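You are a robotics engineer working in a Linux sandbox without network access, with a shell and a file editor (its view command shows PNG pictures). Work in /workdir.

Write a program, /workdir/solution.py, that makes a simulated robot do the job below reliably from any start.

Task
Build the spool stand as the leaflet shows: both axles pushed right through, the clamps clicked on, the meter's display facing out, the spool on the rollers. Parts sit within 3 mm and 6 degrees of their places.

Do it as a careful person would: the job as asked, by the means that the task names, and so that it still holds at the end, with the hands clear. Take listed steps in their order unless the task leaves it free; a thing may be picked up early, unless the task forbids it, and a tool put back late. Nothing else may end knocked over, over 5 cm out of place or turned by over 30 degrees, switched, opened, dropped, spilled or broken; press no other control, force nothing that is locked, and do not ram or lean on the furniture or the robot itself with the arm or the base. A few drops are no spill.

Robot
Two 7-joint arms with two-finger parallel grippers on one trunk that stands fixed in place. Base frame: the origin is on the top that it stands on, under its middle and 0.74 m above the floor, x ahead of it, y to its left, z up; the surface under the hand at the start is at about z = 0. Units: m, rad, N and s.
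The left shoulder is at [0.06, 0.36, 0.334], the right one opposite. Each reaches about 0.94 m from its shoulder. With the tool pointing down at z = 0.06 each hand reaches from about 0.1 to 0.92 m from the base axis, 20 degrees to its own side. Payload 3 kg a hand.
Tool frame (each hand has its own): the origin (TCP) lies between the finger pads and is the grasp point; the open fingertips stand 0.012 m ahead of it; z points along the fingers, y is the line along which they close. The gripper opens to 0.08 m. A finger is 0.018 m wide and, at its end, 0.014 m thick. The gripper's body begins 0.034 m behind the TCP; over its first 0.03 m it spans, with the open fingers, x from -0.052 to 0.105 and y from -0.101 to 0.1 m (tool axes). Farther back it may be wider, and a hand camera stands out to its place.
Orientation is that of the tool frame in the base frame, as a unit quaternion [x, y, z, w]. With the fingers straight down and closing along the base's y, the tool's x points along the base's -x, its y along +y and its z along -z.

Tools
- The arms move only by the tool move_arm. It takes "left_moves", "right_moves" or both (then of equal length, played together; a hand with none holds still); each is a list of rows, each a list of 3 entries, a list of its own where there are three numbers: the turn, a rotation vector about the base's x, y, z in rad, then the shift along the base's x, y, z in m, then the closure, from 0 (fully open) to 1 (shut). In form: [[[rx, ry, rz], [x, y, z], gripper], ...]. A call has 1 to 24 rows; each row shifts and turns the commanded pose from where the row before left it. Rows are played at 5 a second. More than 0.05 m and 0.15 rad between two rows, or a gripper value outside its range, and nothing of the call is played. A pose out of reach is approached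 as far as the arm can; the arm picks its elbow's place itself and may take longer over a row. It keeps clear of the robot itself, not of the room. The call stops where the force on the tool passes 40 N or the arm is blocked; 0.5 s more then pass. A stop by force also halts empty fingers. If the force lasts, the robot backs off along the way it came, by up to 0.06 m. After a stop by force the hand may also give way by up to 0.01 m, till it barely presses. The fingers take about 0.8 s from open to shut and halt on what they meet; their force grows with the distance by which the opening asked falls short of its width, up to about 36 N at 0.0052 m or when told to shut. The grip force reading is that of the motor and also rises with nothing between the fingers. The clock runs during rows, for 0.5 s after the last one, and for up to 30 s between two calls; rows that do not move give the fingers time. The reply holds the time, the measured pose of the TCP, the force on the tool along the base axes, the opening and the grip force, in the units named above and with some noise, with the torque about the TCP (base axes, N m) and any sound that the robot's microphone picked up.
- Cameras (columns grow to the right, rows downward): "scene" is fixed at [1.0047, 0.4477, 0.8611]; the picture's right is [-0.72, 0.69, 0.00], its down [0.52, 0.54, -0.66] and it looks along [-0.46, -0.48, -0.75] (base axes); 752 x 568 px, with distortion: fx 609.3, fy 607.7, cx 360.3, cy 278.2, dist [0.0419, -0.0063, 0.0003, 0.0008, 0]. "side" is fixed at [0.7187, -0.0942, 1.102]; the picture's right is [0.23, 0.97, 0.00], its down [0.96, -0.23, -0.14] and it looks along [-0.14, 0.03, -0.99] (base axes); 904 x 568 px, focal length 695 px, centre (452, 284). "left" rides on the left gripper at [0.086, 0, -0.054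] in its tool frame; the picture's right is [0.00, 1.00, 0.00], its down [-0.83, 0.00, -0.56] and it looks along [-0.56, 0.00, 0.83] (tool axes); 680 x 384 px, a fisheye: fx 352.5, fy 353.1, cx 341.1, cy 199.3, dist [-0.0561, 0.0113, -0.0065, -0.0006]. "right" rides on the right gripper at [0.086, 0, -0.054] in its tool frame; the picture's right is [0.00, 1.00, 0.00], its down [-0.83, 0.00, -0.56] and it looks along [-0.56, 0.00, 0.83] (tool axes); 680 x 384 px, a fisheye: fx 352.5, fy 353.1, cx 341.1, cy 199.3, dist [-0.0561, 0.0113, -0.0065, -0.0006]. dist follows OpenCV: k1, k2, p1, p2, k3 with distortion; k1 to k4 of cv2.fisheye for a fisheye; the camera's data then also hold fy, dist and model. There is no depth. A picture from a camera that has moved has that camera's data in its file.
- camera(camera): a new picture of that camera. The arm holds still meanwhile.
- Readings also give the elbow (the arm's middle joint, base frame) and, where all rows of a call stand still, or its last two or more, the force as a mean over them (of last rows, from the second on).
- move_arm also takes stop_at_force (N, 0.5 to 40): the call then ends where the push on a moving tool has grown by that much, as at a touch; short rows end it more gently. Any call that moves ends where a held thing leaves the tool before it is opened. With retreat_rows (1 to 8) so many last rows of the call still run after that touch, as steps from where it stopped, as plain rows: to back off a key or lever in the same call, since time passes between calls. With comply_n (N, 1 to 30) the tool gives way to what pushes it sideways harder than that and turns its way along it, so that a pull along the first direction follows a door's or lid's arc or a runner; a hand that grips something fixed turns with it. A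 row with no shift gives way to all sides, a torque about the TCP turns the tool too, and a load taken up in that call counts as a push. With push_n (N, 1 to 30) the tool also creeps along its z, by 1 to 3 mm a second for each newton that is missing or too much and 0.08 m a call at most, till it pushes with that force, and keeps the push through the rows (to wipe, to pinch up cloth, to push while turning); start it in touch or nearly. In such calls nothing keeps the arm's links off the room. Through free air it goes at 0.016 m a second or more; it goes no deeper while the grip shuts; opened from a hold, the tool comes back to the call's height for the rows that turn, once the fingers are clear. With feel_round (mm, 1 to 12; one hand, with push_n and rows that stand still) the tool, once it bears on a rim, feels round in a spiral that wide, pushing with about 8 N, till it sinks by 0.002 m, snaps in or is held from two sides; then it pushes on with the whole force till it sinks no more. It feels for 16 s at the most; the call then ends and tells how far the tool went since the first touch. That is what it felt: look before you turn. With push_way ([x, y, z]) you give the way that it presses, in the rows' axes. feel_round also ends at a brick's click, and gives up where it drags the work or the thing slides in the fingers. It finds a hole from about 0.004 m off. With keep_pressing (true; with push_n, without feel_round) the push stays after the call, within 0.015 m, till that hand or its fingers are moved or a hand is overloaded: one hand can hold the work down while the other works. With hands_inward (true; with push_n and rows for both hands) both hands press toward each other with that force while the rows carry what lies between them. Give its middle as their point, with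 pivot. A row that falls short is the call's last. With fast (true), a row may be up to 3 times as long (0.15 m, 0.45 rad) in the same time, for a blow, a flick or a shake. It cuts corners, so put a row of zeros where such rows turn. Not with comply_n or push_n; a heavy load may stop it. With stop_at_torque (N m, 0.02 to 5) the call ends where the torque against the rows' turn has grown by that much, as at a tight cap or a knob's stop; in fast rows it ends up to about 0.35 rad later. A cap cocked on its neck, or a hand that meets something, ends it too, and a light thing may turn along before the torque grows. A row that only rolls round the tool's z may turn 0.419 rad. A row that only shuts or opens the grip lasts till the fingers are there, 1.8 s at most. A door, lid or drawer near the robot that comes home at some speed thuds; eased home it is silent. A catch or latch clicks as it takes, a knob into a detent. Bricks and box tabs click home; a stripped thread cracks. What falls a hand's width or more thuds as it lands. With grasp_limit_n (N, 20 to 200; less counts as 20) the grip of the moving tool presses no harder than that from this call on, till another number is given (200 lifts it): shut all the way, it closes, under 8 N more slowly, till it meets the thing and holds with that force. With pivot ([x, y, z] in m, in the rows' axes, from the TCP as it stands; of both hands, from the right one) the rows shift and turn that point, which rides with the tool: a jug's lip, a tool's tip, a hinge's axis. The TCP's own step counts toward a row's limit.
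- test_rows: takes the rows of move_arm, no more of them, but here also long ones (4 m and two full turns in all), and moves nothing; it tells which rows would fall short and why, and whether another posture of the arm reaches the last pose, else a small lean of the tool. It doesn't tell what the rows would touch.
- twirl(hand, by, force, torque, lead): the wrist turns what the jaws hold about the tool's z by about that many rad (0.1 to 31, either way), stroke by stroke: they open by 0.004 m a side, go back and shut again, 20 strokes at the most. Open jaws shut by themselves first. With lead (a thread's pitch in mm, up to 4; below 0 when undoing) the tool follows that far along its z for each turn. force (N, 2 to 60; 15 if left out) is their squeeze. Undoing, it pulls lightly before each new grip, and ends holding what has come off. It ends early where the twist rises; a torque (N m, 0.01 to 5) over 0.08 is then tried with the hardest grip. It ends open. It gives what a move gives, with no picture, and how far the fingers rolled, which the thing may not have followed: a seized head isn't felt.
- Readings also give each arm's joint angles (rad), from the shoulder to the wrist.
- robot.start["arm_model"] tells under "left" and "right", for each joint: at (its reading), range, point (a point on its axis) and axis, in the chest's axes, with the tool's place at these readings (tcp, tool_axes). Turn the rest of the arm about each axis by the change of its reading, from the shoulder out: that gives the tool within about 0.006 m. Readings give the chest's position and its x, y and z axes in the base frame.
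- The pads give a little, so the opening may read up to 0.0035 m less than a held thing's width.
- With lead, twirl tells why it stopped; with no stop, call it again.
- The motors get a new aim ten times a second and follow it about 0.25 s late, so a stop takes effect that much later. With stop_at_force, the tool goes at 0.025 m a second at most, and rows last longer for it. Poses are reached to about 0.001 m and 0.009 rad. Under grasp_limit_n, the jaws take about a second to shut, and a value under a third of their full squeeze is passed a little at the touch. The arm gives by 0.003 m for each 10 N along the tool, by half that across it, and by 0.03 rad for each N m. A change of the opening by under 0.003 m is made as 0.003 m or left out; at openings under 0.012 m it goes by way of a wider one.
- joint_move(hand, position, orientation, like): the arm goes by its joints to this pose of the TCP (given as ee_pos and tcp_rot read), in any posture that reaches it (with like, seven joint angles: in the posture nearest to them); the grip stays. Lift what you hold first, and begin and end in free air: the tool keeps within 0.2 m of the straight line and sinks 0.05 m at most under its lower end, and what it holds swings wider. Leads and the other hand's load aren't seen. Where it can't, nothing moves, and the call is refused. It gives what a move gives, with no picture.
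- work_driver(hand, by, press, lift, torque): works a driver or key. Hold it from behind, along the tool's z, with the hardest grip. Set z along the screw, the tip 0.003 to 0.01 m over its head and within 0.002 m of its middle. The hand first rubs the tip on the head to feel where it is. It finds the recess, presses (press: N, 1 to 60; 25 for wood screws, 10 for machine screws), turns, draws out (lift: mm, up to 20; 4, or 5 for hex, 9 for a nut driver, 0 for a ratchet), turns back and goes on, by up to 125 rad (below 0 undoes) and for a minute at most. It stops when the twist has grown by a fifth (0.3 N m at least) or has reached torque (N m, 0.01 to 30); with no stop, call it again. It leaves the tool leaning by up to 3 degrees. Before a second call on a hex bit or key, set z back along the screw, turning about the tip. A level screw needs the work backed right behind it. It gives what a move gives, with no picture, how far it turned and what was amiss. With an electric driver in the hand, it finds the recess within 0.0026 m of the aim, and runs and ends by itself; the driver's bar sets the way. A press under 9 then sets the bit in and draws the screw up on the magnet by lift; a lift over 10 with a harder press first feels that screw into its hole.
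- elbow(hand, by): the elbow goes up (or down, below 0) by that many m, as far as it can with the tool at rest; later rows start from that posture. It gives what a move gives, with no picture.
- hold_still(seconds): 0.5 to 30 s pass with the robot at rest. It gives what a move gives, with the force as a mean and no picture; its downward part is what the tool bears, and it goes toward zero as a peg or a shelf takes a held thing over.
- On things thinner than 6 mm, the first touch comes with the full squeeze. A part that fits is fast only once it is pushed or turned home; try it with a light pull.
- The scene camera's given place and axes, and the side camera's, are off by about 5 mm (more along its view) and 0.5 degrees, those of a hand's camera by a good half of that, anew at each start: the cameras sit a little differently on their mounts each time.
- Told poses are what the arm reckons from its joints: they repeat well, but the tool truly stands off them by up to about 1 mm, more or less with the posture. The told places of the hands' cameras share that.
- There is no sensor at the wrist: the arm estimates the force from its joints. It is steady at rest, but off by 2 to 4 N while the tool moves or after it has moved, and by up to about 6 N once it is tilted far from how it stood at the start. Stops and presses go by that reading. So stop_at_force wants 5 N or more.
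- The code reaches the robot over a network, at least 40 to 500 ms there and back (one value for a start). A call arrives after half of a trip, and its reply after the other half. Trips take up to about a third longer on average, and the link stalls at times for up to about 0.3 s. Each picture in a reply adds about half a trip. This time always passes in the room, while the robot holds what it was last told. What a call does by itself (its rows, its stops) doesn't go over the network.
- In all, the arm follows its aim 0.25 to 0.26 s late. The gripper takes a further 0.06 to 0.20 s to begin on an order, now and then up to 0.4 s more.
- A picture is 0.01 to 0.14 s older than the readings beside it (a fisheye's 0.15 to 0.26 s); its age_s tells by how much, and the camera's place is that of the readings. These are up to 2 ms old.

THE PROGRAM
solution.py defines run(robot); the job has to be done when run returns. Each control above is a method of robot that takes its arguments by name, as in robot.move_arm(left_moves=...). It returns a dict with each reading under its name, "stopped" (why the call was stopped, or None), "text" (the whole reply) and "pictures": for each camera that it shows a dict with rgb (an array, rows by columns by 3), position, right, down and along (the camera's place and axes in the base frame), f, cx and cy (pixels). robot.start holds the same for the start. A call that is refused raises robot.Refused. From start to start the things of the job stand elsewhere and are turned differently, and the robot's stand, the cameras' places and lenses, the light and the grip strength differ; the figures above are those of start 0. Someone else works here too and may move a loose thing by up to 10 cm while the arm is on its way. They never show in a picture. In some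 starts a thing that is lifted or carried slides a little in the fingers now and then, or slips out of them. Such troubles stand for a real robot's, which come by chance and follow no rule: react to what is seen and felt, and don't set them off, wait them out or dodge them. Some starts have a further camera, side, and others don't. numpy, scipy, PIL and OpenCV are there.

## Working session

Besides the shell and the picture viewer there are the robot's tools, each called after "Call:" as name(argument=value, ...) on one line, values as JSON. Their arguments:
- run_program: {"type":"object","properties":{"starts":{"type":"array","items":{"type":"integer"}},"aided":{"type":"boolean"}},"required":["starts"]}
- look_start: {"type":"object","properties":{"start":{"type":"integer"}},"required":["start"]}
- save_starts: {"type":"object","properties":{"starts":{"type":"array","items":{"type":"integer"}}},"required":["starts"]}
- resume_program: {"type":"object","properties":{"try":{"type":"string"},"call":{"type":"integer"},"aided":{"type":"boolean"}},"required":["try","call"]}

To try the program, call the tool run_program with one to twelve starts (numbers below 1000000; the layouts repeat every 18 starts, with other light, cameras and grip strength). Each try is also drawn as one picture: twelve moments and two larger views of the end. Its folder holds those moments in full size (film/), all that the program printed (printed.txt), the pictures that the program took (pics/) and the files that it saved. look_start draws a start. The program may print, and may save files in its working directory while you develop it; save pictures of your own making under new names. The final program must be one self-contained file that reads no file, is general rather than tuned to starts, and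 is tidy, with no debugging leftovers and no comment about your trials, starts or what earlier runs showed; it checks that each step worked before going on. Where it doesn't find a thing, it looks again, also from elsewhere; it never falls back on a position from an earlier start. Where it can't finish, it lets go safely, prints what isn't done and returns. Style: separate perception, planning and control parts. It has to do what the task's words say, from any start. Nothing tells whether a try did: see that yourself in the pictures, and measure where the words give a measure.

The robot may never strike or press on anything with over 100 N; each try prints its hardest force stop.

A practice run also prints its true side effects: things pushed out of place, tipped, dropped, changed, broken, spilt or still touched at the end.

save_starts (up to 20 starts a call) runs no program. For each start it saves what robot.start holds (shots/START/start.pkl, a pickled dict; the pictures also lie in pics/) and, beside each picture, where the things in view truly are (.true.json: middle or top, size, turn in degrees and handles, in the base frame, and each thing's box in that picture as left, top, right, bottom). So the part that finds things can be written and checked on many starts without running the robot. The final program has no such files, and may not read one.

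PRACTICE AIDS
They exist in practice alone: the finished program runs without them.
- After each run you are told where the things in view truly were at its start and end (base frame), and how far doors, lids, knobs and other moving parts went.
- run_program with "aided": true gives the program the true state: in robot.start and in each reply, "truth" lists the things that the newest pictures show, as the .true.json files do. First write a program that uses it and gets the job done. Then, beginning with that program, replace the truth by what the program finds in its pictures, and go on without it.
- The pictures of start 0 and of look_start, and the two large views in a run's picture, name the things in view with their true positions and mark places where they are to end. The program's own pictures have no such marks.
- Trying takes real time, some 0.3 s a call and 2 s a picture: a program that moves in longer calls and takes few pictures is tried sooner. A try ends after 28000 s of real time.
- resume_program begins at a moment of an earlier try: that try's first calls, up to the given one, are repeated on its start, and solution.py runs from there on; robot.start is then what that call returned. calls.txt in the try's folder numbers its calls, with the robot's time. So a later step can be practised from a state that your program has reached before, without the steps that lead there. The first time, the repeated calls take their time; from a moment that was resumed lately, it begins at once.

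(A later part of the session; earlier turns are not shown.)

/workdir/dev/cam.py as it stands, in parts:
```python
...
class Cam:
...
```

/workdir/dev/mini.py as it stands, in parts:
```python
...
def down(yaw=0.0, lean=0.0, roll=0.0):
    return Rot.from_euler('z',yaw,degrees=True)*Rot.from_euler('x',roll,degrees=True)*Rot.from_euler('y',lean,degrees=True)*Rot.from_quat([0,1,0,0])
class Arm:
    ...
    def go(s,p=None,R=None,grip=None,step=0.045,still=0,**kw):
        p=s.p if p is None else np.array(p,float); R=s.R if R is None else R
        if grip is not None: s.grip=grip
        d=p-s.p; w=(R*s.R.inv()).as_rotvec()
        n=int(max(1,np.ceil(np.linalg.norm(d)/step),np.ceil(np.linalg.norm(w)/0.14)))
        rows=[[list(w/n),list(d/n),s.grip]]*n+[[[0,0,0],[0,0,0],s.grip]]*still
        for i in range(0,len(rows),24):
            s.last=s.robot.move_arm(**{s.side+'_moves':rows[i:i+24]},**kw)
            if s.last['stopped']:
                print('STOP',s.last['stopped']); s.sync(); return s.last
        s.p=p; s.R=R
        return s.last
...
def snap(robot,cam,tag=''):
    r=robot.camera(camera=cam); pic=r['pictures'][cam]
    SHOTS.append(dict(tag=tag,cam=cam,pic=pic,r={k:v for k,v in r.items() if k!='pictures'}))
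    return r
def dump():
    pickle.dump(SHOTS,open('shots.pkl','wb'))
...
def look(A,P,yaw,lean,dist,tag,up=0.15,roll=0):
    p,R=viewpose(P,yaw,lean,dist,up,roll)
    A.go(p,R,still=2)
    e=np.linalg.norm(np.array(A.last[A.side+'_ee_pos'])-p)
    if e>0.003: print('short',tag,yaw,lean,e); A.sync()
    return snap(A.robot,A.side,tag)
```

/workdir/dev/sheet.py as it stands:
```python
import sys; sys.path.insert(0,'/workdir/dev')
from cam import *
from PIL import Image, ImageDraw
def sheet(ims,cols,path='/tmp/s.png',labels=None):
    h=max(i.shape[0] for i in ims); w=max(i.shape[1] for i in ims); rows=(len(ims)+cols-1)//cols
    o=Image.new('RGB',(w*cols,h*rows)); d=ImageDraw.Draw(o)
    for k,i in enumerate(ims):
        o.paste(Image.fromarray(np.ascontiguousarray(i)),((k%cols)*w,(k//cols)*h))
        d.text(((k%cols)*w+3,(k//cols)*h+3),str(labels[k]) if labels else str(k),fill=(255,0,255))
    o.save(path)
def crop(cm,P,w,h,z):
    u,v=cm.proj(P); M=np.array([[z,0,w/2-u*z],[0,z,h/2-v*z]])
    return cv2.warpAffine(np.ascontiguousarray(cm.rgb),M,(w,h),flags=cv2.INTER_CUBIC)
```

```bash
cd /workdir && grep -v -E '^(left_|right_|chest|time|right joints)' runs/007_start0/printed.txt | cut -c1-170 | sed -e 's/stopped in row.*/STOPPED/' | head -120
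```

```text
cartridge grasp t 11.9 pos [  69.7 -124.    19.6] F [0.6, 0.4, 0.5] w 0.0355 36.1 None []
 lifted t 15.3 pos [  69.8 -124.   114.1] F [-0.7, 0.8, 0.3] w 0.0355 35.8 None []
 hover t 19.2 pos [-0.6 -0.2 72.4] F [0.2, -0.3, 0.2] w 0.0355 35.7 None []
STOP STOPPED
 down t 23.0 pos [-0.1  0.4 29.3] F [0.3, -0.3, 1.7] w 0.0355 35.7 STOPPED
 done t 28.3 pos [-0.4 -0.3 68.6] F [-0.6, 0.0, -1.3] w 0.0445 0.1 None []
    desiccant cartridge [ 0.   1.  15.7] 90.0 0
cheek1 grasp t 38.0 pos [  90.2 -332.8   28.8] F [-1.2, 0.2, -0.5] w 0.0117 36.3 None []
 lifted t 41.3 pos [  90.2 -333.2  113.7] F [-0.8, 0.1, -0.8] w 0.0117 36.4 None []
 hover t 47.8 pos [40.  35.5 71.9] F [-0.8, -0.7, 0.6] w 0.0117 35.8 None []
STOP STOPPED
 down t 51.1 pos [40.  36.4 38.6] F [-0.2, 1.4, 1.5] w 0.0117 35.5 STOPPED
 done t 56.3 pos [40.2 35.6 78.4] F [-0.7, 0.1, -1.1] w 0.0175 0.1 None []
    side cheek [ 0.  37.  20.7] 90.0 0
cheek2 grasp t 68.2 pos [  89.6 -394.8   28.8] F [-0.5, -0.2, 1.1] w 0.0113 36.1 None []
 lifted t 71.4 pos [  89.5 -395.   114. ] F [0.3, 1.7, -0.3] w 0.0113 36.2 None []
 hover t 76.4 pos [ 39.  -37.   72.2] F [-0.4, 0.2, 0.4] w 0.0113 35.5 None []
STOP STOPPED
 down t 79.7 pos [ 39.8 -35.9  38.6] F [-0.8, 2.3, 2.6] w 0.0113 36.6 STOPPED
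 done t 85.5 pos [ 38.8 -36.6  78.4] F [0.4, 0.9, -0.1] w 0.0175 0.0 None []
    side cheek [  0.  -35.   20.7] 90.0 0
bearing0 grasp t 95.9 pos [  19.  -194.6   18.3] F [-0.9, 0.1, -0.4] w 0.0066 36.0 None []
 lifted t 99.3 pos [  18.6 -194.4  113.7] F [0.3, 0.0, -0.3] w 0.0066 36.1 None []
 hover t 103.7 pos [-40.6  34.8  70.6] F [0.0, -0.2, 0.6] w 0.0066 35.3 None []
STOP STOPPED
 down t 106.5 pos [-40.4  35.8  51.1] F [-0.3, 0.7, 1.1] w 0.0066 35.7 STOPPED
 done t 112.3 pos [-40.2  35.1  90.7] F [0.1, -0.2, -0.9] w 0.0125 0.2 None []
    red bearing [-40.   37.   35.7] 0.0 90
bearing1 grasp t 122.0 pos [  19.5 -254.5   18.1] F [-0.7, 0.0, 0.7] w 0.0066 35.7 None []
 lifted t 125.5 pos [  19.1 -253.9  114. ] F [-0.8, 1.4, -1.5] w 0.0062 36.2 None []
 hover t 129.9 pos [-39.4 -37.1  69.9] F [-0.2, 0.7, 0.7] w 0.0062 36.2 None []
STOP STOPPED
 down t 132.0 pos [-39.3 -37.3  66.4] F [-0.9, 1.5, 1.7] w 0.0062 35.8 STOPPED
 done t 137.9 pos [-39.1 -36.8 106.1] F [-0.4, 1.3, -0.5] w 0.0133 0.0 None []
    red bearing [-40.  -20.   22.7] 86.0 68
bearing2 grasp t 147.3 pos [  89.1 -193.4   17.5] F [-2.6, -1.2, 0.9] w 0.0066 35.9 None []
 lifted t 150.8 pos [  89.  -193.3  113.6] F [0.8, 1.0, 0.0] w 0.0066 36.7 None []
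 hover t 155.1 pos [39.9 36.8 69.6] F [0.2, -0.3, -0.4] w 0.0066 36.1 None []
STOP STOPPED
 down t 157.9 pos [40.3 37.1 51.3] F [-1.0, 0.2, 1.4] w 0.0066 36.0 STOPPED
 done t 163.8 pos [39.4 36.3 90.9] F [0.0, 1.0, -0.8] w 0.0129 0.1 None []
    red bearing [39.  37.  35.7] 0.0 90
bearing3 grasp t 173.2 pos [  88.5 -254.5   17.7] F [0.3, -0.4, 0.2] w 0.0066 35.6 None []
 lifted t 176.6 pos [  89.5 -254.7  113.6] F [-0.6, 1.1, -0.3] w 0.0066 35.8 None []
 hover t 180.7 pos [ 39.7 -36.5  69.4] F [1.2, 0.9, 0.7] w 0.0066 36.0 None []
STOP STOPPED
 down t 183.4 pos [ 40.5 -36.2  51.5] F [-1.1, 0.5, 1.6] w 0.0066 35.9 STOPPED
 done t 188.8 pos [ 40.1 -36.7  91.3] F [0.6, -0.8, 0.0] w 0.0125 0.0 None []
    red bearing [ 40.  -35.   35.7] 0.0 90
roller1 grasp t 199.7 pos [ -71.2 -225.1   17.1] F [2.2, 0.3, 1.4] w 0.023 35.7 None []
 lifted t 203.0 pos [ -71.5 -224.9  113.5] F [0.3, 0.2, -0.8] w 0.023 35.6 None []
 hover t 207.4 pos [39.5 -1.7 76.7] F [0.4, 0.2, -1.0] w 0.0226 36.6 None []
STOP STOPPED
 down t 210.1 pos [39.7 -1.1 58.7] F [-1.1, 0.5, -0.7] w 0.0226 36.4 STOPPED
 done t 215.7 pos [39.5 -1.7 98.9] F [-0.3, 0.8, 0.3] w 0.0328 0.0 None []
    flanged roller [39.   1.  34.7] 179.0 90
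roller2 grasp t 226.4 pos [-141.  -223.8   16.7] F [0.6, 0.5, 1.1] w 0.023 36.2 None []
 lifted t 230.0 pos [-141.2 -224.2  114.2] F [-0.2, 0.0, -0.5] w 0.023 36.4 None []
 hover t 234.3 pos [-40.9   0.   76.4] F [0.7, 0.8, 0.9] w 0.023 35.9 None []
STOP STOPPED
 down t 237.3 pos [-40.4   0.1  52.8] F [0.0, 0.3, 0.0] w 0.023 35.7 STOPPED
 done t 242.6 pos [-40.3   0.3  93. ] F [-0.6, 1.7, -0.8] w 0.032 0.1 None []
    flanged roller [-40.    2.   40.7] -71.0 106
axle grasp t 255.6 pos [ 93.4 281.9   8. ] F [1.0, -0.3, 2.0] w 0.0164 36.4 None []
 hover t 261.8 pos [ 38.9 150.4  38. ] F [-0.9, -1.1, -0.9] w 0.0164 36.0 None []
 push t 264.1 pos [ 38.9 135.8  37.6] F [1.3, 6.7, -0.4] w 0.0164 35.5 None []
 push t 266.1 pos [ 39.5 115.9  37.6] F [2.5, 7.2, 1.0] w 0.0168 35.9 None []
 push t 268.3 pos [40.1 85.5 37.4] F [0.3, 6.4, 1.7] w 0.0168 36.3 None []
 push t 270.7 pos [38.6 49.  38.5] F [0.0, 0.3, 2.3] w 0.0168 35.9 None []
[('flanged roller', [32.0, -78.0, 34.7]), ('knobbed axle', [38.0, -1.0, 25.7]), ('flanged roller', [-41.0, -46.0, 40.7]), ('knobbed axle', [34.0, 232.0, 4.7])]
axle grasp t 285.6 pos [ 33.1 281.7   8.4] F [1.2, -1.3, 2.1] w 0.0164 36.7 None []
 hover t 291.8 pos [-41.8 151.   38.5] F [-1.9, -0.8, 0.5] w 0.0164 36.1 None []
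 push t 294.2 pos [-41.4 132.   38. ] F [-0.5, -2.2, 0.9] w 0.0164 35.8 None []
 push t 296.1 pos [-41.6 112.5  38. ] F [-1.4, -1.4, 0.4] w 0.0164 36.1 None []
 push t 298.4 pos [-41.1  81.9  38.7] F [-2.6, -0.1, 2.6] w 0.0164 35.8 None []
 push t 300.7 pos [-41.1  49.6  39. ] F [-0.8, -1.4, 2.2] w 0.0168 36.1 None []
[('flanged roller', [32.0, -78.0, 34.7]), ('knobbed axle', [38.0, -1.0, 25.7]), ('flanged roller', [-40.0, -46.0, 40.7]), ('knobbed axle', [-35.0, 8.0, 35.7])]
clamp1 grasp t 320.2 pos [-104.3 -332.2   17.8] F [-0.3, 0.5, 0.8] w 0.0113 35.8 None []
 lifted t 323.7 pos [-105.  -332.8  113.4] F [0.3, 1.0, -0.9] w 0.0113 36.0 None []
 hover t 328.6 pos [ 0.9 35.7 76. ] F [-0.6, 0.5, 1.1] w 0.0113 36.0 None []
 down t 331.3 pos [ 1.  35.7 47.8] F [-0.9, 0.5, 0.3] w 0.0113 35.7 None []
 done t 336.8 pos [ 0.8 35.7 86.9] F [-1.5, 1.0, -1.0] w 0.0242 0.1 None []
    bearing clamp [ 2.  51.  -2.3] -93.0 90
clamp2 grasp t 347.4 pos [-104.  -394.5   17.2] F [0.2, -0.2, 0.4] w 0.0113 36.2 None []
 lifted t 350.8 pos [-104.3 -394.8  113.2] F [0.8, -0.2, -2.1] w 0.0113 36.3 None []
 hover t 355.8 pos [  1.1 -36.   75.9] F [0.6, 1.8, -0.8] w 0.0113 36.2 None []
 down t 358.5 pos [  3.7 -34.6  55.8] F [1.6, -0.7, 18.9] w 0.0113 36.2 None []
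 done t 365.0 pos [  1.2 -36.1  87.1] F [-0.7, 0.1, -1.8] w 0.0246 0.1 None []
    bearing clamp [  2.  -33.   45.7] 91.0 4
guide grasp t 375.8 pos [ -79.3 -124.    62.2] F [0.1, 0.8, 0.4] w 0.0117 35.9 None []
 lifted t 379.1 pos [ -79.3 -124.   153.3] F [-0.4, 0.6, -1.0] w 0.0117 35.8 None []
 hover t 383.0 pos [-84.3   0.2 105.5] F [0.4, 0.5, 0.3] w 0.0117 35.6 None []
STOP STOPPED
 down t 386.3 pos [-84.5   0.3  72.2] F [-1.1, 0.4, 0.9] w 0.0117 36.2 STOPPED
 done t 391.8 pos [-84.1  -0.2 111.7] F [-1.3, 1.1, -0.9] w 0.0238 0.1 None []
spool grasp t 404.7 pos [-92.2 331.5 113.9] F [0.2, -1.2, 0.8] w 0.0441 36.2 None []
 lifted t 408.2 pos [-92.7 332.2 243.4] F [-0.6, 0.2, -2.5] w 0.0441 36.1 None []
 hover t 414.6 pos [ -1.3   0.7 186.3] F [-0.1, -1.1, -3.2] w 0.0441 35.7 None []
STOP STOPPED
 down t 417.7 pos [ -1.1   0.7 161.9] F [-0.6, -0.2, -1.9] w 0.0441 36.2 STOPPED
 done t 423.4 pos [ -1.4   0.8 201.5] F [-0.8, 0.1, 0.8] w 0.0698 0.0 None []
    sample spool [12.  38.  75.7] -112.0 96
```

View /workdir/runs/007_start0/film.png

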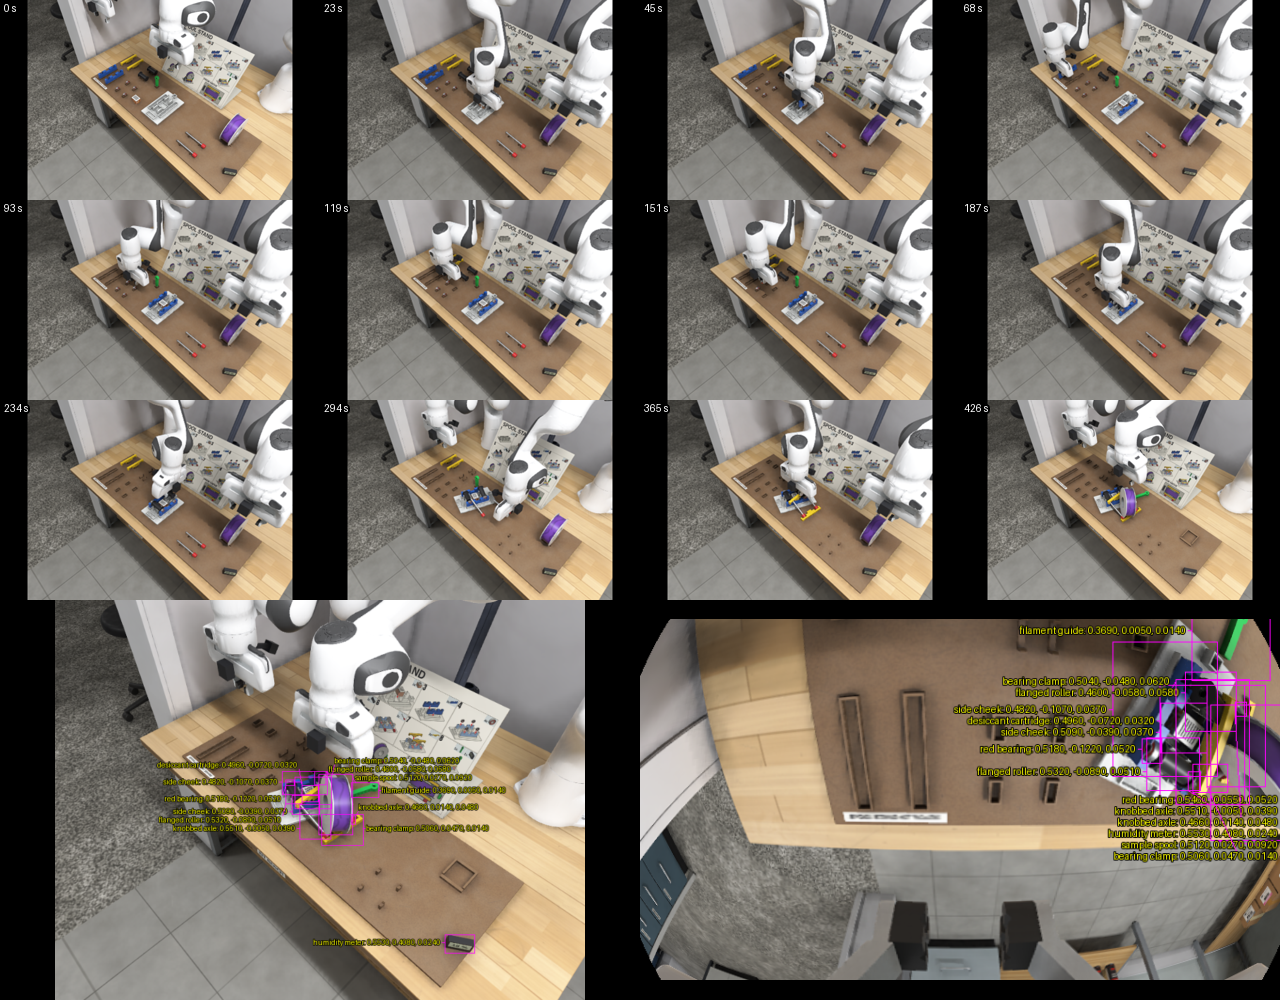

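```bash
cd /workdir && python3 - <<'E'
import sys; sys.path.insert(0,'dev')
from sheet import *
S=pickle.load(open('runs/007_start0/shots.pkl','rb'))
print([(i,s['tag']) for i,s in enumerate(S)])
idx=[i for i,s in enumerate(S) if s['tag'] in('axle over','axle lifted','axle hover')][:3]+[i for i,s in enumerate(S) if s['tag'] in('roller1 hover','roller1 seated','bearing2 hover')]
sheet([S[i]['pic']['rgb'] for i in idx],2,labels=[S[i]['tag'] for i in idx])
E
```

```text
[(0, 'cartridge over'), (1, 'cartridge lifted'), (2, 'cartridge hover'), (3, 'cartridge seated'), (4, 'cartridge done'), (5, 'cheek1 over'), (6, 'cheek1 lifted'), (7, 'cheek1 hover'), (8, 'cheek1 seated'), (9, 'cheek1 done'), (10, 'cheek2 over'), (11, 'cheek2 lifted'), (12, 'cheek2 hover'), (13, 'cheek2 seated'), (14, 'cheek2 done'), (15, 'bearing0 over'), (16, 'bearing0 lifted'), (17, 'bearing0 hover'), (18, 'bearing0 seated'), (19, 'bearing0 done'), (20, 'bearing1 over'), (21, 'bearing1 lifted'), (22, 'bearing1 hover'), (23, 'bearing1 seated'), (24, 'bearing1 done'), (25, 'bearing2 over'), (26, 'bearing2 lifted'), (27, 'bearing2 hover'), (28, 'bearing2 seated'), (29, 'bearing2 done'), (30, 'bearing3 over'), (31, 'bearing3 lifted'), (32, 'bearing3 hover'), (33, 'bearing3 seated'), (34, 'bearing3 done'), (35, 'roller1 over'), (36, 'roller1 lifted'), (37, 'roller1 hover'), (38, 'roller1 seated'), (39, 'roller1 done'), (40, 'roller2 over'), (41, 'roller2 lifted'), (42, 'roller2 hover'), (43, 'roller2 seated'), (44, 'roller2 done'), (45, 'axle over'), (46, 'axle lifted'), (47, 'axle hover'), (48, 'axle seated'), (49, 'axle done'), (50, 'axle over'), (51, 'axle lifted'), (52, 'axle hover'), (53, 'axle seated'), (54, 'axle done'), (55, 'clamp1 over'), (56, 'clamp1 lifted'), (57, 'clamp1 hover'), (58, 'clamp1 seated'),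 (59, 'clamp1 done'), (60, 'clamp2 over'), (61, 'clamp2 lifted'), (62, 'clamp2 hover'), (63, 'clamp2 seated'), (64, 'clamp2 done'), (65, 'guide over'), (66, 'guide lifted'), (67, 'guide hover'), (68, 'guide seated'), (69, 'guide done'), (70, 'spool over'), (71, 'spool lifted'), (72, 'spool hover'), (73, 'spool seated'), (74, 'spool done'), (75, 'end'), (76, 'end')]
```

View /tmp/s.png

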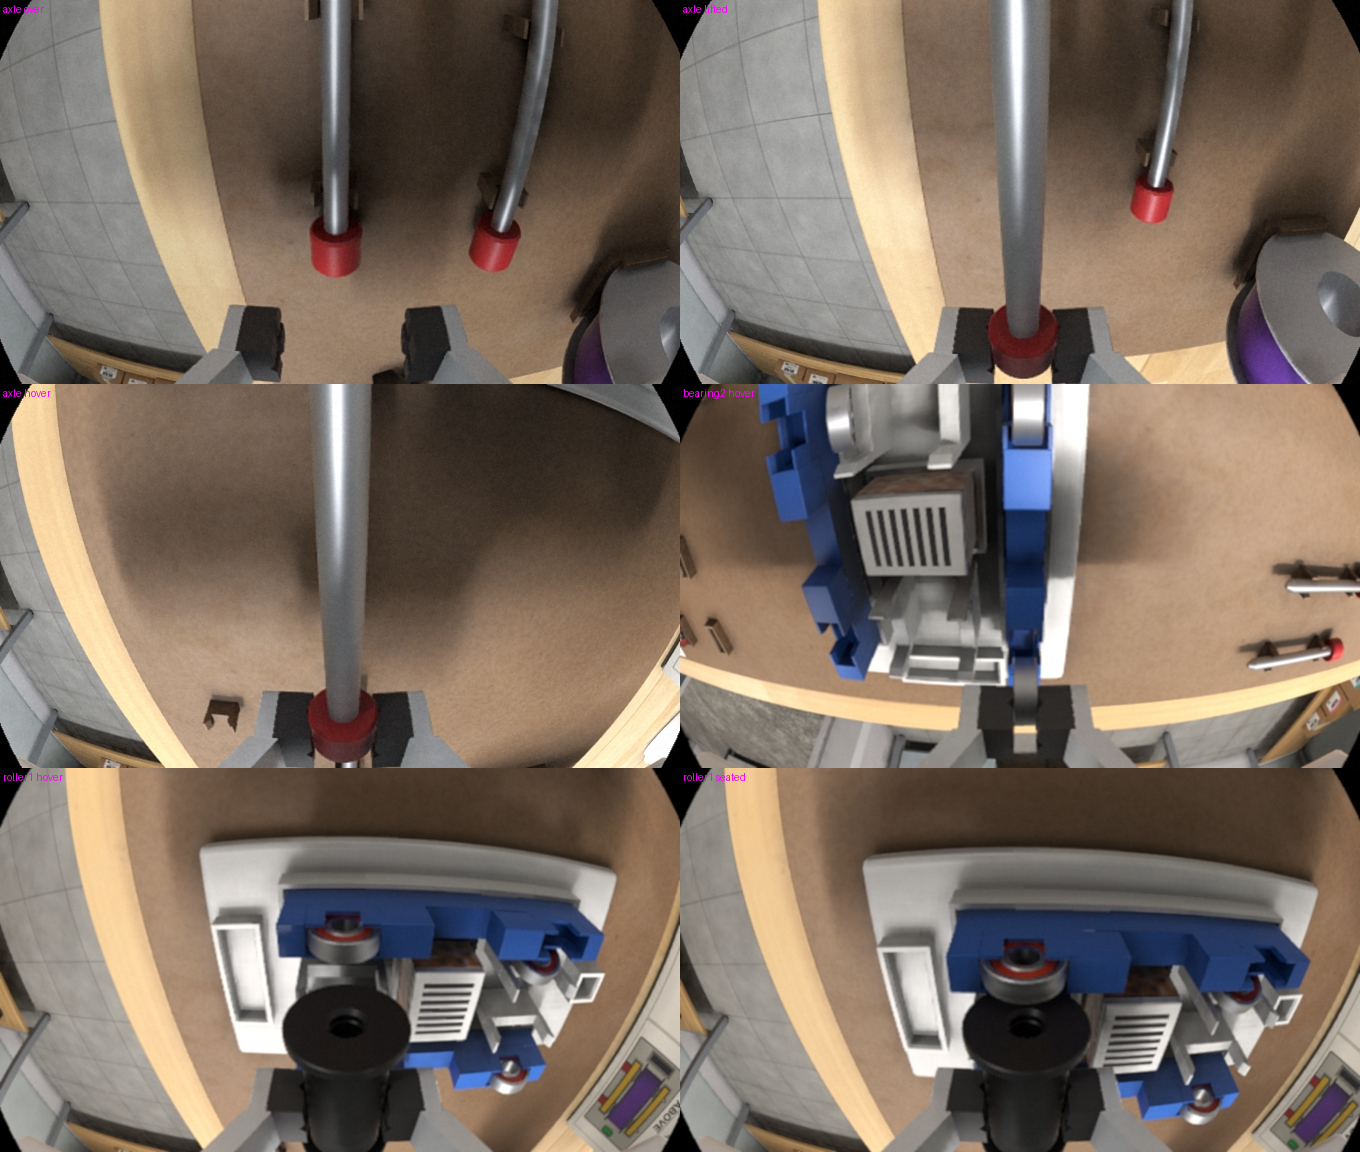

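```bash
cd /workdir
cat > dev/exp2.py <<'E'
def err(A,P=None,R=None):
    l=A.last;k=A.side; P=A.p if P is None else P; R=A.R if R is None else R
    return (np.array(l[k+'_ee_pos'])-P)*1000,(Rot.from_quat(l[k+'_tcp_rot'])*R.inv()).as_rotvec()*1000
def pr(A,tag,P=None,R=None):
    e,w=err(A,P,R); print('%-10s'%tag,np.round(e,1),np.round(w),A.last[A.side+'_force'])
def run(robot):
    L=Arm(robot,'left'); R=Arm(robot,'right')
    L.go([0.5,0.35,0.3],down(0))
    for P,yaw in (([.46,-.046,.12],0),([.54,0.026,.12],90),([.55,-.35,.12],0)):
        P=np.array(P); R0=down(yaw); R.go(P+[0,0,0.05],R0); pr(R,'arrive'); R.go(still=3); pr(R,'wait')
        R.go(P,step=0.02); pr(R,'down')
        for i in range(4):
            R.go(R.p-[0,0,0.004]); pr(R,' step')
        P=R.p.copy()
        for i in range(5):
            e,w=err(R,P,R0); R.go(R.p-e/1000,Rot.from_rotvec(-w/1000)*R.R); pr(R,' fix',P,R0)
        for i in range(4):
            e,w=err(R,P,R0); P=P-[0,0,0.003]; R.go(R.p-e/1000-[0,0,0.003],Rot.from_rotvec(-w/1000)*R.R); pr(R,' fixdown',P,R0)
        for i in range(3):
            P=P-[0,0,0.005]; R.go(R.p-[0,0,0.005],step=0.003,stop_at_force=8); pr(R,' guarded',P,R0)
        R.go(R.p+[0,0,0.08])
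E
cat dev/mini.py dev/exp2.py > solution.py
```

```text
(no output)
```

Call:
run_program(starts=[0], aided=true)

```text
start 0: the program ran to its end; ended at 83 s after 61 calls; force stops 0; side effects: none; picture: runs/008_start0/film.png
truly, at the start (base frame, m): side cheek middle [0.55, -0.405, 0.027], turned 90.0 degrees; side cheek middle [0.55, -0.343, 0.027], turned 90.0 degrees; red bearing middle [0.589, -0.265, 0.019], turned 0.0 degrees; red bearing middle [0.589, -0.205, 0.019], turned 0.0 degrees; red bearing middle [0.519, -0.265, 0.019], turned 0.0 degrees; red bearing middle [0.519, -0.205, 0.019], turned 0.0 degrees; flanged roller middle [0.429, -0.235, 0.026], turned 0.0 degrees; knobbed axle middle [0.594, 0.222, 0.021], turned 0.0 degrees; flanged roller middle [0.359, -0.235, 0.026], turned 0.0 degrees; knobbed axle middle [0.534, 0.222, 0.021], turned 0.0 degrees; desiccant cartridge middle [0.57, -0.135, 0.022], turned 90.0 degrees; humidity meter middle [0.553, 0.408, 0.024], turned 125.0 degrees; filament guide middle [0.42, -0.135, 0.048], turned 90.0 degrees; sample spool middle [0.41, 0.32, 0.08], turned -142.0 degrees; bearing clamp middle [0.395, -0.405, 0.022], turned 90.0 degrees; bearing clamp middle [0.395, -0.343, 0.022], turned 90.0 degrees
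truly, at the end (base frame, m): side cheek middle [0.55, -0.405, 0.027], turned 90.0 degrees; side cheek middle [0.55, -0.343, 0.027], turned 90.0 degrees; red bearing middle [0.589, -0.265, 0.019], turned 0.0 degrees; red bearing middle [0.589, -0.205, 0.019], turned 0.0 degrees; red bearing middle [0.519, -0.265, 0.019], turned 0.0 degrees; red bearing middle [0.519, -0.205, 0.019], turned 0.0 degrees; flanged roller middle [0.429, -0.235, 0.026], turned 0.0 degrees; knobbed axle middle [0.594, 0.222, 0.021], turned 0.0 degrees; flanged roller middle [0.359, -0.235, 0.026], turned 0.0 degrees; knobbed axle middle [0.534, 0.222, 0.021], turned 0.0 degrees; desiccant cartridge middle [0.57, -0.135, 0.022], turned 90.0 degrees; humidity meter middle [0.553, 0.408, 0.024], turned 125.0 degrees; filament guide middle [0.42, -0.135, 0.048], turned 90.0 degrees; sample spool middle [0.41, 0.32, 0.08], turned -142.0 degrees; bearing clamp middle [0.395, -0.405, 0.022], turned 90.0 degrees; bearing clamp middle [0.395, -0.343, 0.022], turned 90.0 degrees
 0. ] [0. 0. 0.] [-1.6, 1.1, 1.5]
 fixdown   [-0.2 -0.4 -0.1] [0. 0. 0.] [-0.6, -0.1, 0.8]
 fixdown   [ 0.2 -0.2  0.6] [0. 0. 0.] [-0.2, 0.1, 1.5]
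 guarded   [ 0.  -0.3  0.4] [0. 0. 0.] [-0.4, -0.3, 0.9]
 guarded   [ 0.1 -0.6  0.5] [0. 0. 0.] [0.1, 0.3, 0.4]
 guarded   [0.3 0.2 0.4] [0. 0. 0.] [0.1, 1.0, 1.4]
arrive     [-0.9 -0.5 -0.3] [-6.  0.  3.] [-0.7, -0.3, -0.9]
wait       [-0.9 -0.6 -0.3] [-4. -1. -1.] [-0.6, 0.2, -0.9]
down       [-0.6  0.1 -0.3] [-4. -1. -1.] [0.2, 0.3, 1.6]
 step      [-0.3  0.  -1.2] [-4. -1. -1.] [-0.6, 0.6, -0.4]
 step      [-0.4  0.  -1.2] [-4. -1. -1.] [0.4, 1.4, 0.6]
 step      [-0.4  0.1 -0.9] [-4. -1. -1.] [-0.1, -0.8, 0.9]
 step      [-0.1 -0.1 -1.4] [-4. -1. -1.] [-0.3, 0.8, 1.9]
 fix       [-0.1 -0.4  0. ] [ 1.  4. -1.] [-0.6, 0.9, 0.1]
 fix       [-1.2  0.4  0.2] [ 7. -1.  7.] [0.4, 0.4, 1.8]
 fix       [1.1 0.1 0.2] [-4. -1. -1.] [-0.7, 0.2, -0.7]
 fix       [-0.4  0.1  0.1] [-4. -1. -1.] [-1.2, 0.2, 0.4]
 fix       [-0.2  0.   0.2] [ 3.  6. -1.] [-1.3, 0.6, -0.1]
 fixdown   [0.3 0.  0. ] [ 1. -7. -3.] [0.0, 0.4, 0.6]
 fixdown   [ 0.2 -0.1 -0.5] [ 1.  4. -3.] [-0.5, 0.2, -0.1]
 fixdown   [0.  0.5 0.6] [-6. -3.  7.] [-0.9, 0.2, 0.9]
 fixdown   [-0.7 -0.5  0. ] [ 1.  4. -1.] [-0.5, 1.0, -0.4]
 guarded   [-0.6 -0.3 -0.2] [ 1.  4. -1.] [-0.7, 0.3, 1.9]
 guarded   [0.  0.4 0. ] [ 1.  4. -1.] [0.5, -0.1, 0.0]
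 guarded   [-0.3 -0.1  0. ] [ 1.  4. -1.] [-1.0, 0.3, 1.6]
arrive     [-0.6  0.2 -1.3] [2. 2. 2.] [-0.3, 0.5, 1.1]
wait       [-0.5  0.1 -1.3] [2. 2. 2.] [0.1, 0.0, 1.3]
down       [-0.5 -0.3 -1.6] [0. 2. 2.] [-1.3, 0.6, -0.6]
 step      [-0.9  0.1 -1.6] [0. 2. 2.] [-1.2, -0.4, 0.3]
 step      [-0.8 -0.2 -1. ] [2. 2. 2.] [-0.6, 0.6, 1.2]
 step      [-0.5 -0.5 -1.4] [0. 0. 2.] [0.0, 0.8, 1.5]
 step      [-0.5 -0.2 -1.3] [2. 2. 2.] [0.3, 0.8, 0.7]
 fix       [ 0.1  0.4 -0.2] [0. 0. 2.] [0.7, 0.5, -0.5]
 fix       [ 0.   0.4 -0.3] [2. 2. 2.] [0.8, 0.4, -0.5]
 fix       [ 0.1 -0.8  0.8] [-6. -6. -8.] [0.5, 0.9, -1.2]
 fix       [-0.6 -0.3 -0.4] [2. 0. 2.] [0.4, 0.6, -0.4]
 fix       [ 0.1  0.4 -0.2] [2. 0. 2.] [0.0, 0.5, 0.1]
 fixdown   [0.2 0.4 0.2] [2. 2. 0.] [0.1, 0.3, 1.0]
 fixdown   [-0.5 -0.5  0.2] [2. 2. 2.] [-0.6, 0.2, 1.6]
 fixdown   [0.2 0.6 0. ] [-6. -6.  2.] [0.0, 0.4, -0.4]
 fixdown   [ 0.3 -0.7  0. ] [ 2.  0. -6.] [-0.9, 1.5, 0.2]
 guarded   [ 0.2 -0.6  0.1] [ 2.  0. -6.] [-1.2, -0.1, 1.4]
 guarded   [ 0.1 -0.6 -0.2] [ 2.  2. -6.] [-0.1, -0.7, 0.8]
 guarded   [ 0.3 -0.7 -0.3] [ 2.  0. -6.] [-0.5, 0.8, 1.1]
```

```bash
cd /workdir && head -22 runs/008_start0/printed.txt; sed -n 1,12p runs/008_start0/calls.txt | cut -c1-250
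```

```text
arrive     [-0.4  1.  -0.5] [-4.  2. -2.] [-1.3, -1.1, 0.5]
wait       [-0.2  0.7 -0.5] [0. 0. 0.] [-1.1, -0.3, -0.5]
down       [-0.6  0.7 -0.8] [0. 0. 0.] [-0.5, 0.0, 1.8]
 step      [-0.3  0.7  0.3] [0. 0. 0.] [-1.3, -0.4, 2.2]
 step      [-0.6  0.3 -0.6] [0. 0. 0.] [-0.3, 0.4, 0.4]
 step      [-0.3  0.6 -0.4] [0. 0. 0.] [-0.3, 0.2, 1.2]
 step      [ 0.   0.5 -0.7] [0. 0. 0.] [-0.7, 0.4, 1.5]
 fix       [-0.2  0.5  0.5] [0. 0. 0.] [0.1, 1.2, 1.4]
 fix       [-0.1 -0.9  0.1] [0. 0. 0.] [-0.4, 0.9, 1.5]
 fix       [-0.1  0.6 -0.7] [0. 0. 0.] [-0.6, 0.1, 1.5]
 fix       [ 0.8 -0.4  0.6] [0. 0. 0.] [-0.1, 0.8, -0.1]
 fix       [-0.8 -0.2  0.3] [0. 0. 0.] [-0.5, 0.3, -0.4]
 fixdown   [ 0.1  0.3 -0.6] [0. 0. 0.] [-0.8, 0.8, 1.8]
 fixdown   [-0.1  0.3  0. ] [0. 0. 0.] [-1.6, 1.1, 1.5]
 fixdown   [-0.2 -0.4 -0.1] [0. 0. 0.] [-0.6, -0.1, 0.8]
 fixdown   [ 0.2 -0.2  0.6] [0. 0. 0.] [-0.2, 0.1, 1.5]
 guarded   [ 0.  -0.3  0.4] [0. 0. 0.] [-0.4, -0.3, 0.9]
 guarded   [ 0.1 -0.6  0.5] [0. 0. 0.] [0.1, 0.3, 0.4]
 guarded   [0.3 0.2 0.4] [0. 0. 0.] [0.1, 1.0, 1.4]
arrive     [-0.9 -0.5 -0.3] [-6.  0.  3.] [-0.7, -0.3, -0.9]
wait       [-0.9 -0.6 -0.3] [-4. -1. -1.] [-0.6, 0.2, -0.9]
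down       [-0.6  0.1 -0.3] [-4. -1. -1.] [0.2, 0.3, 1.6]
1 2.5 s move_arm
2 5.4 s move_arm
3 7.2 s move_arm
4 8.7 s move_arm
5 9.8 s move_arm
6 10.9 s move_arm
7 12.1 s move_arm
8 13.2 s move_arm
9 14.4 s move_arm
10 15.5 s move_arm
11 16.7 s move_arm
12 17.8 s move_arm
```

```bash
cd /workdir
cat > dev/explib.py <<'E'
B=np.array([0.5,-0.010,0.0168])
def brief(A,tag):
    l=A.last;k=A.side
    snd=[x for x in l['text'].split('\n') if not x.startswith(('left','right','time','chest','stopped'))]
    print(tag,'t',l['time'],'pos',np.round((np.array(l[k+'_ee_pos'])-B)*1000,1),'F',l[k+'_force'],'w',l[k+'_grip_width'],'STOP' if l['stopped'] else '',snd or '')
def g(w): return 1-w/80
def meas(A): return np.array(A.last[A.side+'_ee_pos'])
def measR(A): return Rot.from_quat(A.last[A.side+'_tcp_rot'])
def fine(A,P,tol=0.0003,off=(0,0,0),mask=(1,1,0.5)):
    for i in range(8):
        e=P-meas(A)-measR(A).apply(off)
        if np.abs(e*mask).max()<tol: break
        A.go(A.p+e*(1 if np.abs(e).max()>0.001 else 0.6),step=0.01)
def tru(r,*names):
    print('   ',[(t['name'].split()[-1],np.round((np.array(t['centre'])-B)*1000,1).tolist(),t['yaw'],t['tilt']) for t in r['truth'] if any(n in t['name'] for n in names) and np.linalg.norm((np.array(t['centre'])-B)[:2])<0.16])
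def put(A,src,dst,yaw,opening,release,tag,depth,lean=0,force=8,H=0.13,over=0.003):
    robot=A.robot; src=np.array(src); dst=B+np.array(dst)/1000; R=down(yaw,lean)
    A.go([A.p[0],A.p[1],max(A.p[2],H)]); A.go([src[0],src[1],H],R,g(opening)); A.go(src+[0,0,0.04],still=2); snap(robot,A.side,tag+' over')
    A.go(src,step=0.02,still=1); fine(A,src); A.go(grip=1.0); brief(A,tag+' grasp')
    A.go(src+[0,0,0.03],step=0.01);A.go([src[0],src[1],H],still=2); snap(robot,A.side,tag+' lifted')
    A.go([dst[0],dst[1],H]); A.go(dst+[0,0,depth+0.015],still=2); snap(robot,A.side,tag+' hover')
    for k in range(3):
        fine(A,dst+[0,0,depth+0.0015]); brief(A,' rim')
        A.go(A.p-[0,0,depth+0.0015+over],step=0.002,stop_at_force=force); brief(A,' down')
        if meas(A)[2]<dst[2]+0.003: break
    A.go(still=2); snap(robot,A.side,tag+' seated')
    A.go(grip=g(release)); A.go(A.p+[0,0,0.04],step=0.02,still=2); r=snap(robot,A.side,tag+' done'); tru(r,tag[:4])
E
sed -i "s/print('STOP',s.last\['stopped'\]); s.sync()/('as much as was asked' in s.last['stopped']) or print('STOP',s.last['stopped']); s.sync()/" dev/mini.py
cat > dev/exp3.py <<'E'
def run(robot):
    L=Arm(robot,'left'); R=Arm(robot,'right')
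    try:
        L.go([0.5,0.35,0.3],down(0))
        put(R,[.57,-.135,.008+.0275],[0,0,27.5],0,56,44,'cartridge',.009)
        put(R,[.55+.04,-.343,.008+.037],[40,36,37],0,32,18,'cheek1',.014)
        put(R,[.55+.04,-.405,.008+.037],[40,-36,37],0,32,18,'cheek2',.014)
        for i,(s,d) in enumerate([((.519,-.205),(-40,36)),((.519,-.265),(-40,-36)),((.589,-.205),(40,36)),((.589,-.265),(40,-36))]):
            put(R,[*s,.019+.0152],[*d,35+15.2],0,24,13,'bearing%d'%i,.013)
        put(R,[.429,-.235,.026+.007],[40,0,41.5],90,44,32,'roller1',.027)
        put(R,[.359,-.235,.026+.007],[-40,0,41.5],90,44,32,'roller2',.027)
        R.go([0.5,-0.3,0.25],down(0))
        for yaw,lean in ((90,0),(90,-20),(0,20),(-90,0)):
            look(L,B+[0,0.02,0.03],yaw,lean,0.17,'asm')
        L.go([0.55,0.25,0.15],down(0)); L.go(None,down(90),g(36))
    finally: dump()
E
cat dev/mini.py dev/explib.py dev/exp3.py > solution.py
```

```text
(no output)
```

Call:
run_program(starts=[0], aided=true)

```text
start 0: the program ran to its end; ended at 365 s after 246 calls; force stops 0; side effects: none; picture: runs/009_start0/film.png
truly, at the start (base frame, m): side cheek middle [0.55, -0.405, 0.027], turned 90.0 degrees; side cheek middle [0.55, -0.343, 0.027], turned 90.0 degrees; red bearing middle [0.589, -0.265, 0.019], turned 0.0 degrees; red bearing middle [0.589, -0.205, 0.019], turned 0.0 degrees; red bearing middle [0.519, -0.265, 0.019], turned 0.0 degrees; red bearing middle [0.519, -0.205, 0.019], turned 0.0 degrees; flanged roller middle [0.429, -0.235, 0.026], turned 0.0 degrees; knobbed axle middle [0.594, 0.222, 0.021], turned 0.0 degrees; flanged roller middle [0.359, -0.235, 0.026], turned 0.0 degrees; knobbed axle middle [0.534, 0.222, 0.021], turned 0.0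 degrees; desiccant cartridge middle [0.57, -0.135, 0.022], turned 90.0 degrees; humidity meter middle [0.553, 0.408, 0.024], turned 125.0 degrees; filament guide middle [0.42, -0.135, 0.048], turned 90.0 degrees; sample spool middle [0.41, 0.32, 0.08], turned -142.0 degrees; bearing clamp middle [0.395, -0.405, 0.022], turned 90.0 degrees; bearing clamp middle [0.395, -0.343, 0.022], turned 90.0 degrees
truly, at the end (base frame, m): side cheek middle [0.5, -0.046, 0.037], turned 90.0 degrees; side cheek middle [0.5, 0.026, 0.037], turned 90.0 degrees; red bearing middle [0.54, -0.046, 0.052], turned 0.0 degrees; red bearing middle [0.54, 0.026, 0.052], turned 0.0 degrees; red bearing middle [0.46, -0.046, 0.052], turned 0.0 degrees; red bearing middle [0.46, 0.026, 0.052], turned 0.0 degrees; flanged roller middle [0.539, -0.009, 0.051], turned 0.0 degrees; knobbed axle middle [0.595, 0.222, 0.021], turned 0.0 degrees; flanged roller middle [0.46, -0.01, 0.051], turned 0.0 degrees; knobbed axle middle [0.535, 0.222, 0.021], turned 0.0 degrees; desiccant cartridge middle [0.5, -0.01, 0.032], turned 90.0 degrees; humidity meter middle [0.553, 0.408, 0.024], turned 124.0 degrees; filament guide middle [0.42, -0.135, 0.048], turned 90.0 degrees; sample spool middle [0.41, 0.32, 0.08], turned -123.0 degrees; bearing clamp middle [0.395, -0.405, 0.022], turned 90.0 degrees; bearing clamp middle [0.395, -0.343, 0.022], turned 90.0 degrees
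 2.1] w 0.0355 STOP 
    [('cartridge', [0.0, 0.0, 15.2], 90.0, 0)]
cheek1 grasp t 45.1 pos [  90.  -332.9   28.2] F [-0.4, -0.6, 0.6] w 0.0117  
 rim t 55.9 pos [40.3 36.  52.3] F [-0.4, -0.4, 0.1] w 0.0117  
 down t 59.0 pos [40.4 36.1 38. ] F [-0.8, 0.4, 1.1] w 0.0117 STOP 
    [('cheek', [0.0, 36.0, 20.2], 90.0, 0)]
cheek2 grasp t 74.7 pos [  90.2 -395.    28.1] F [-1.5, 1.2, 0.6] w 0.0117  
 rim t 93.5 pos [ 39.8 -35.8  51.8] F [-0.1, 0.5, 0.0] w 0.0117  
 down t 96.8 pos [ 40.2 -36.   37.8] F [-1.3, 1.2, 1.5] w 0.0117 STOP 
    [('cheek', [0.0, -36.0, 20.2], 90.0, 0), ('cheek', [0.0, 36.0, 20.2], 90.0, 0)]
bearing0 grasp t 113.2 pos [  18.9 -194.9   17. ] F [-0.5, 1.1, 0.9] w 0.0066  
 rim t 132.5 pos [-39.5  36.1  64.8] F [-0.6, 0.0, -0.5] w 0.0066  
 down t 135.6 pos [-39.5  36.5  50.7] F [0.6, -0.6, 0.1] w 0.0066 STOP 
    [('bearing', [-40.0, 36.0, 35.2], 0.0, 90)]
bearing1 grasp t 152.1 pos [  18.9 -255.1   17.6] F [-1.8, 1.1, -0.3] w 0.0066  
 rim t 163.1 pos [-40.1 -36.   64.7] F [-0.4, 1.2, 0.7] w 0.0062  
 down t 166.0 pos [-39.3 -36.2  53. ] F [-0.7, 1.4, -0.2] w 0.0062 STOP 
    [('bearing', [-40.0, -36.0, 35.2], 0.0, 90), ('bearing', [-40.0, 36.0, 35.2], 0.0, 90)]
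bearing2 grasp t 187.8 pos [  89.  -194.9   17.5] F [0.0, 0.8, -0.8] w 0.0066  
 rim t 205.5 pos [40.4 36.3 64.3] F [-0.9, 0.5, 0.1] w 0.0066  
 down t 208.2 pos [40.4 36.4 50.5] F [-2.7, -1.8, 5.9] w 0.0066  
    [('bearing', [40.0, 36.0, 35.2], 0.0, 90), ('bearing', [-40.0, -36.0, 35.2], 0.0, 90), ('bearing', [-40.0, 36.0, 35.2], 0.0, 90)]
bearing3 grasp t 233.1 pos [  89.4 -255.2   17.3] F [-1.4, -0.1, -0.2] w 0.0066  
 rim t 243.5 pos [ 40.1 -36.   64.8] F [0.1, -0.5, 0.1] w 0.0066  
 down t 246.6 pos [ 40.1 -35.5  50.9] F [-1.1, -0.3, 1.9] w 0.0066 STOP 
    [('bearing', [40.0, -36.0, 35.2], 0.0, 90), ('bearing', [40.0, 36.0, 35.2], 0.0, 90), ('bearing', [-40.0, -36.0, 35.2], 0.0, 90), ('bearing', [-40.0, 36.0, 35.2], 0.0, 90)]
roller1 grasp t 270.4 pos [ -70.8 -225.1   16.3] F [2.1, 0.3, -0.1] w 0.023  
 rim t 288.4 pos [39.7 -0.1 69.8] F [-1.6, 1.0, -0.9] w 0.023  
 down t 292.9 pos [40.8 -0.1 41.1] F [-0.5, 0.8, -0.1] w 0.023 STOP 
    [('roller', [39.0, 1.0, 34.2], 0.0, 90)]
roller2 grasp t 317.6 pos [-140.7 -224.5   16.4] F [0.8, 0.4, -1.7] w 0.023  
 rim t 327.5 pos [-40.    0.1  70.2] F [0.4, 1.3, 0.2] w 0.023  
 down t 331.7 pos [-39.2   0.   41.7] F [-0.9, 0.0, 0.1] w 0.023 STOP 
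    [('roller', [39.0, 1.0, 34.2], 0.0, 90), ('roller', [-40.0, 0.0, 34.2], 0.0, 90)]
```

```bash
cd /workdir && python3 - <<'E'
import sys; sys.path.insert(0,'dev')
from sheet import *
S=pickle.load(open('runs/009_start0/shots.pkl','rb'))
A=[Cam(s['pic']) for s in S if s['tag']=='asm']
S5=pickle.load(open('runs/005_start0/shots.pkl','rb'))
ims=[crop(A[0],[.54,.026,.05],600,400,6),crop(A[1],[.54,.026,.05],600,400,6),crop(Cam([s for s in S if s['tag']=='roller1 hover'][0]['pic']),[.54,-.04,.065],600,400,3.5)]
ims=[(255*(i/255.)**.7).astype(np.uint8) for i in ims]
ims+=[crop(Cam(S5[15]['pic']),[.594,.175,.021],600,400,10)]
sheet(ims,2)
E
cat > dev/exp4.py <<'E'
def run(robot):
    L=Arm(robot,'left'); A=L
    try:
        src=np.array([.5945,.222+.0385+.0105,.024]); Rr=down(90)
        A.go([src[0],src[1],0.1],Rr,g(36)); A.go(src,step=0.02,still=1); fine(A,src); A.go(grip=1.0); brief(A,'grasp'); A.go(src+[0,0,0.07],step=0.02,still=2); r=snap(robot,'left','axle lifted')
        print([t for t in r['truth'] if 'axle' in t['name']]); print(meas(A),measR(A).as_quat())
        dst=B+np.array([40,42+10.5,38.2])/1000+[0,-0.001,0]
        A.go(dst+[0,0.098,0.04]); A.go(dst+[0,0.098,0],step=0.02,still=2); r=snap(robot,'left','axle hover'); brief(A,' hover'); tru(r,'axle')
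        snap(robot,'scene'); snap(robot,'side')
    finally: dump()
E
cat dev/mini.py dev/explib.py dev/exp4.py > solution.py
```

```text
(no output)
```

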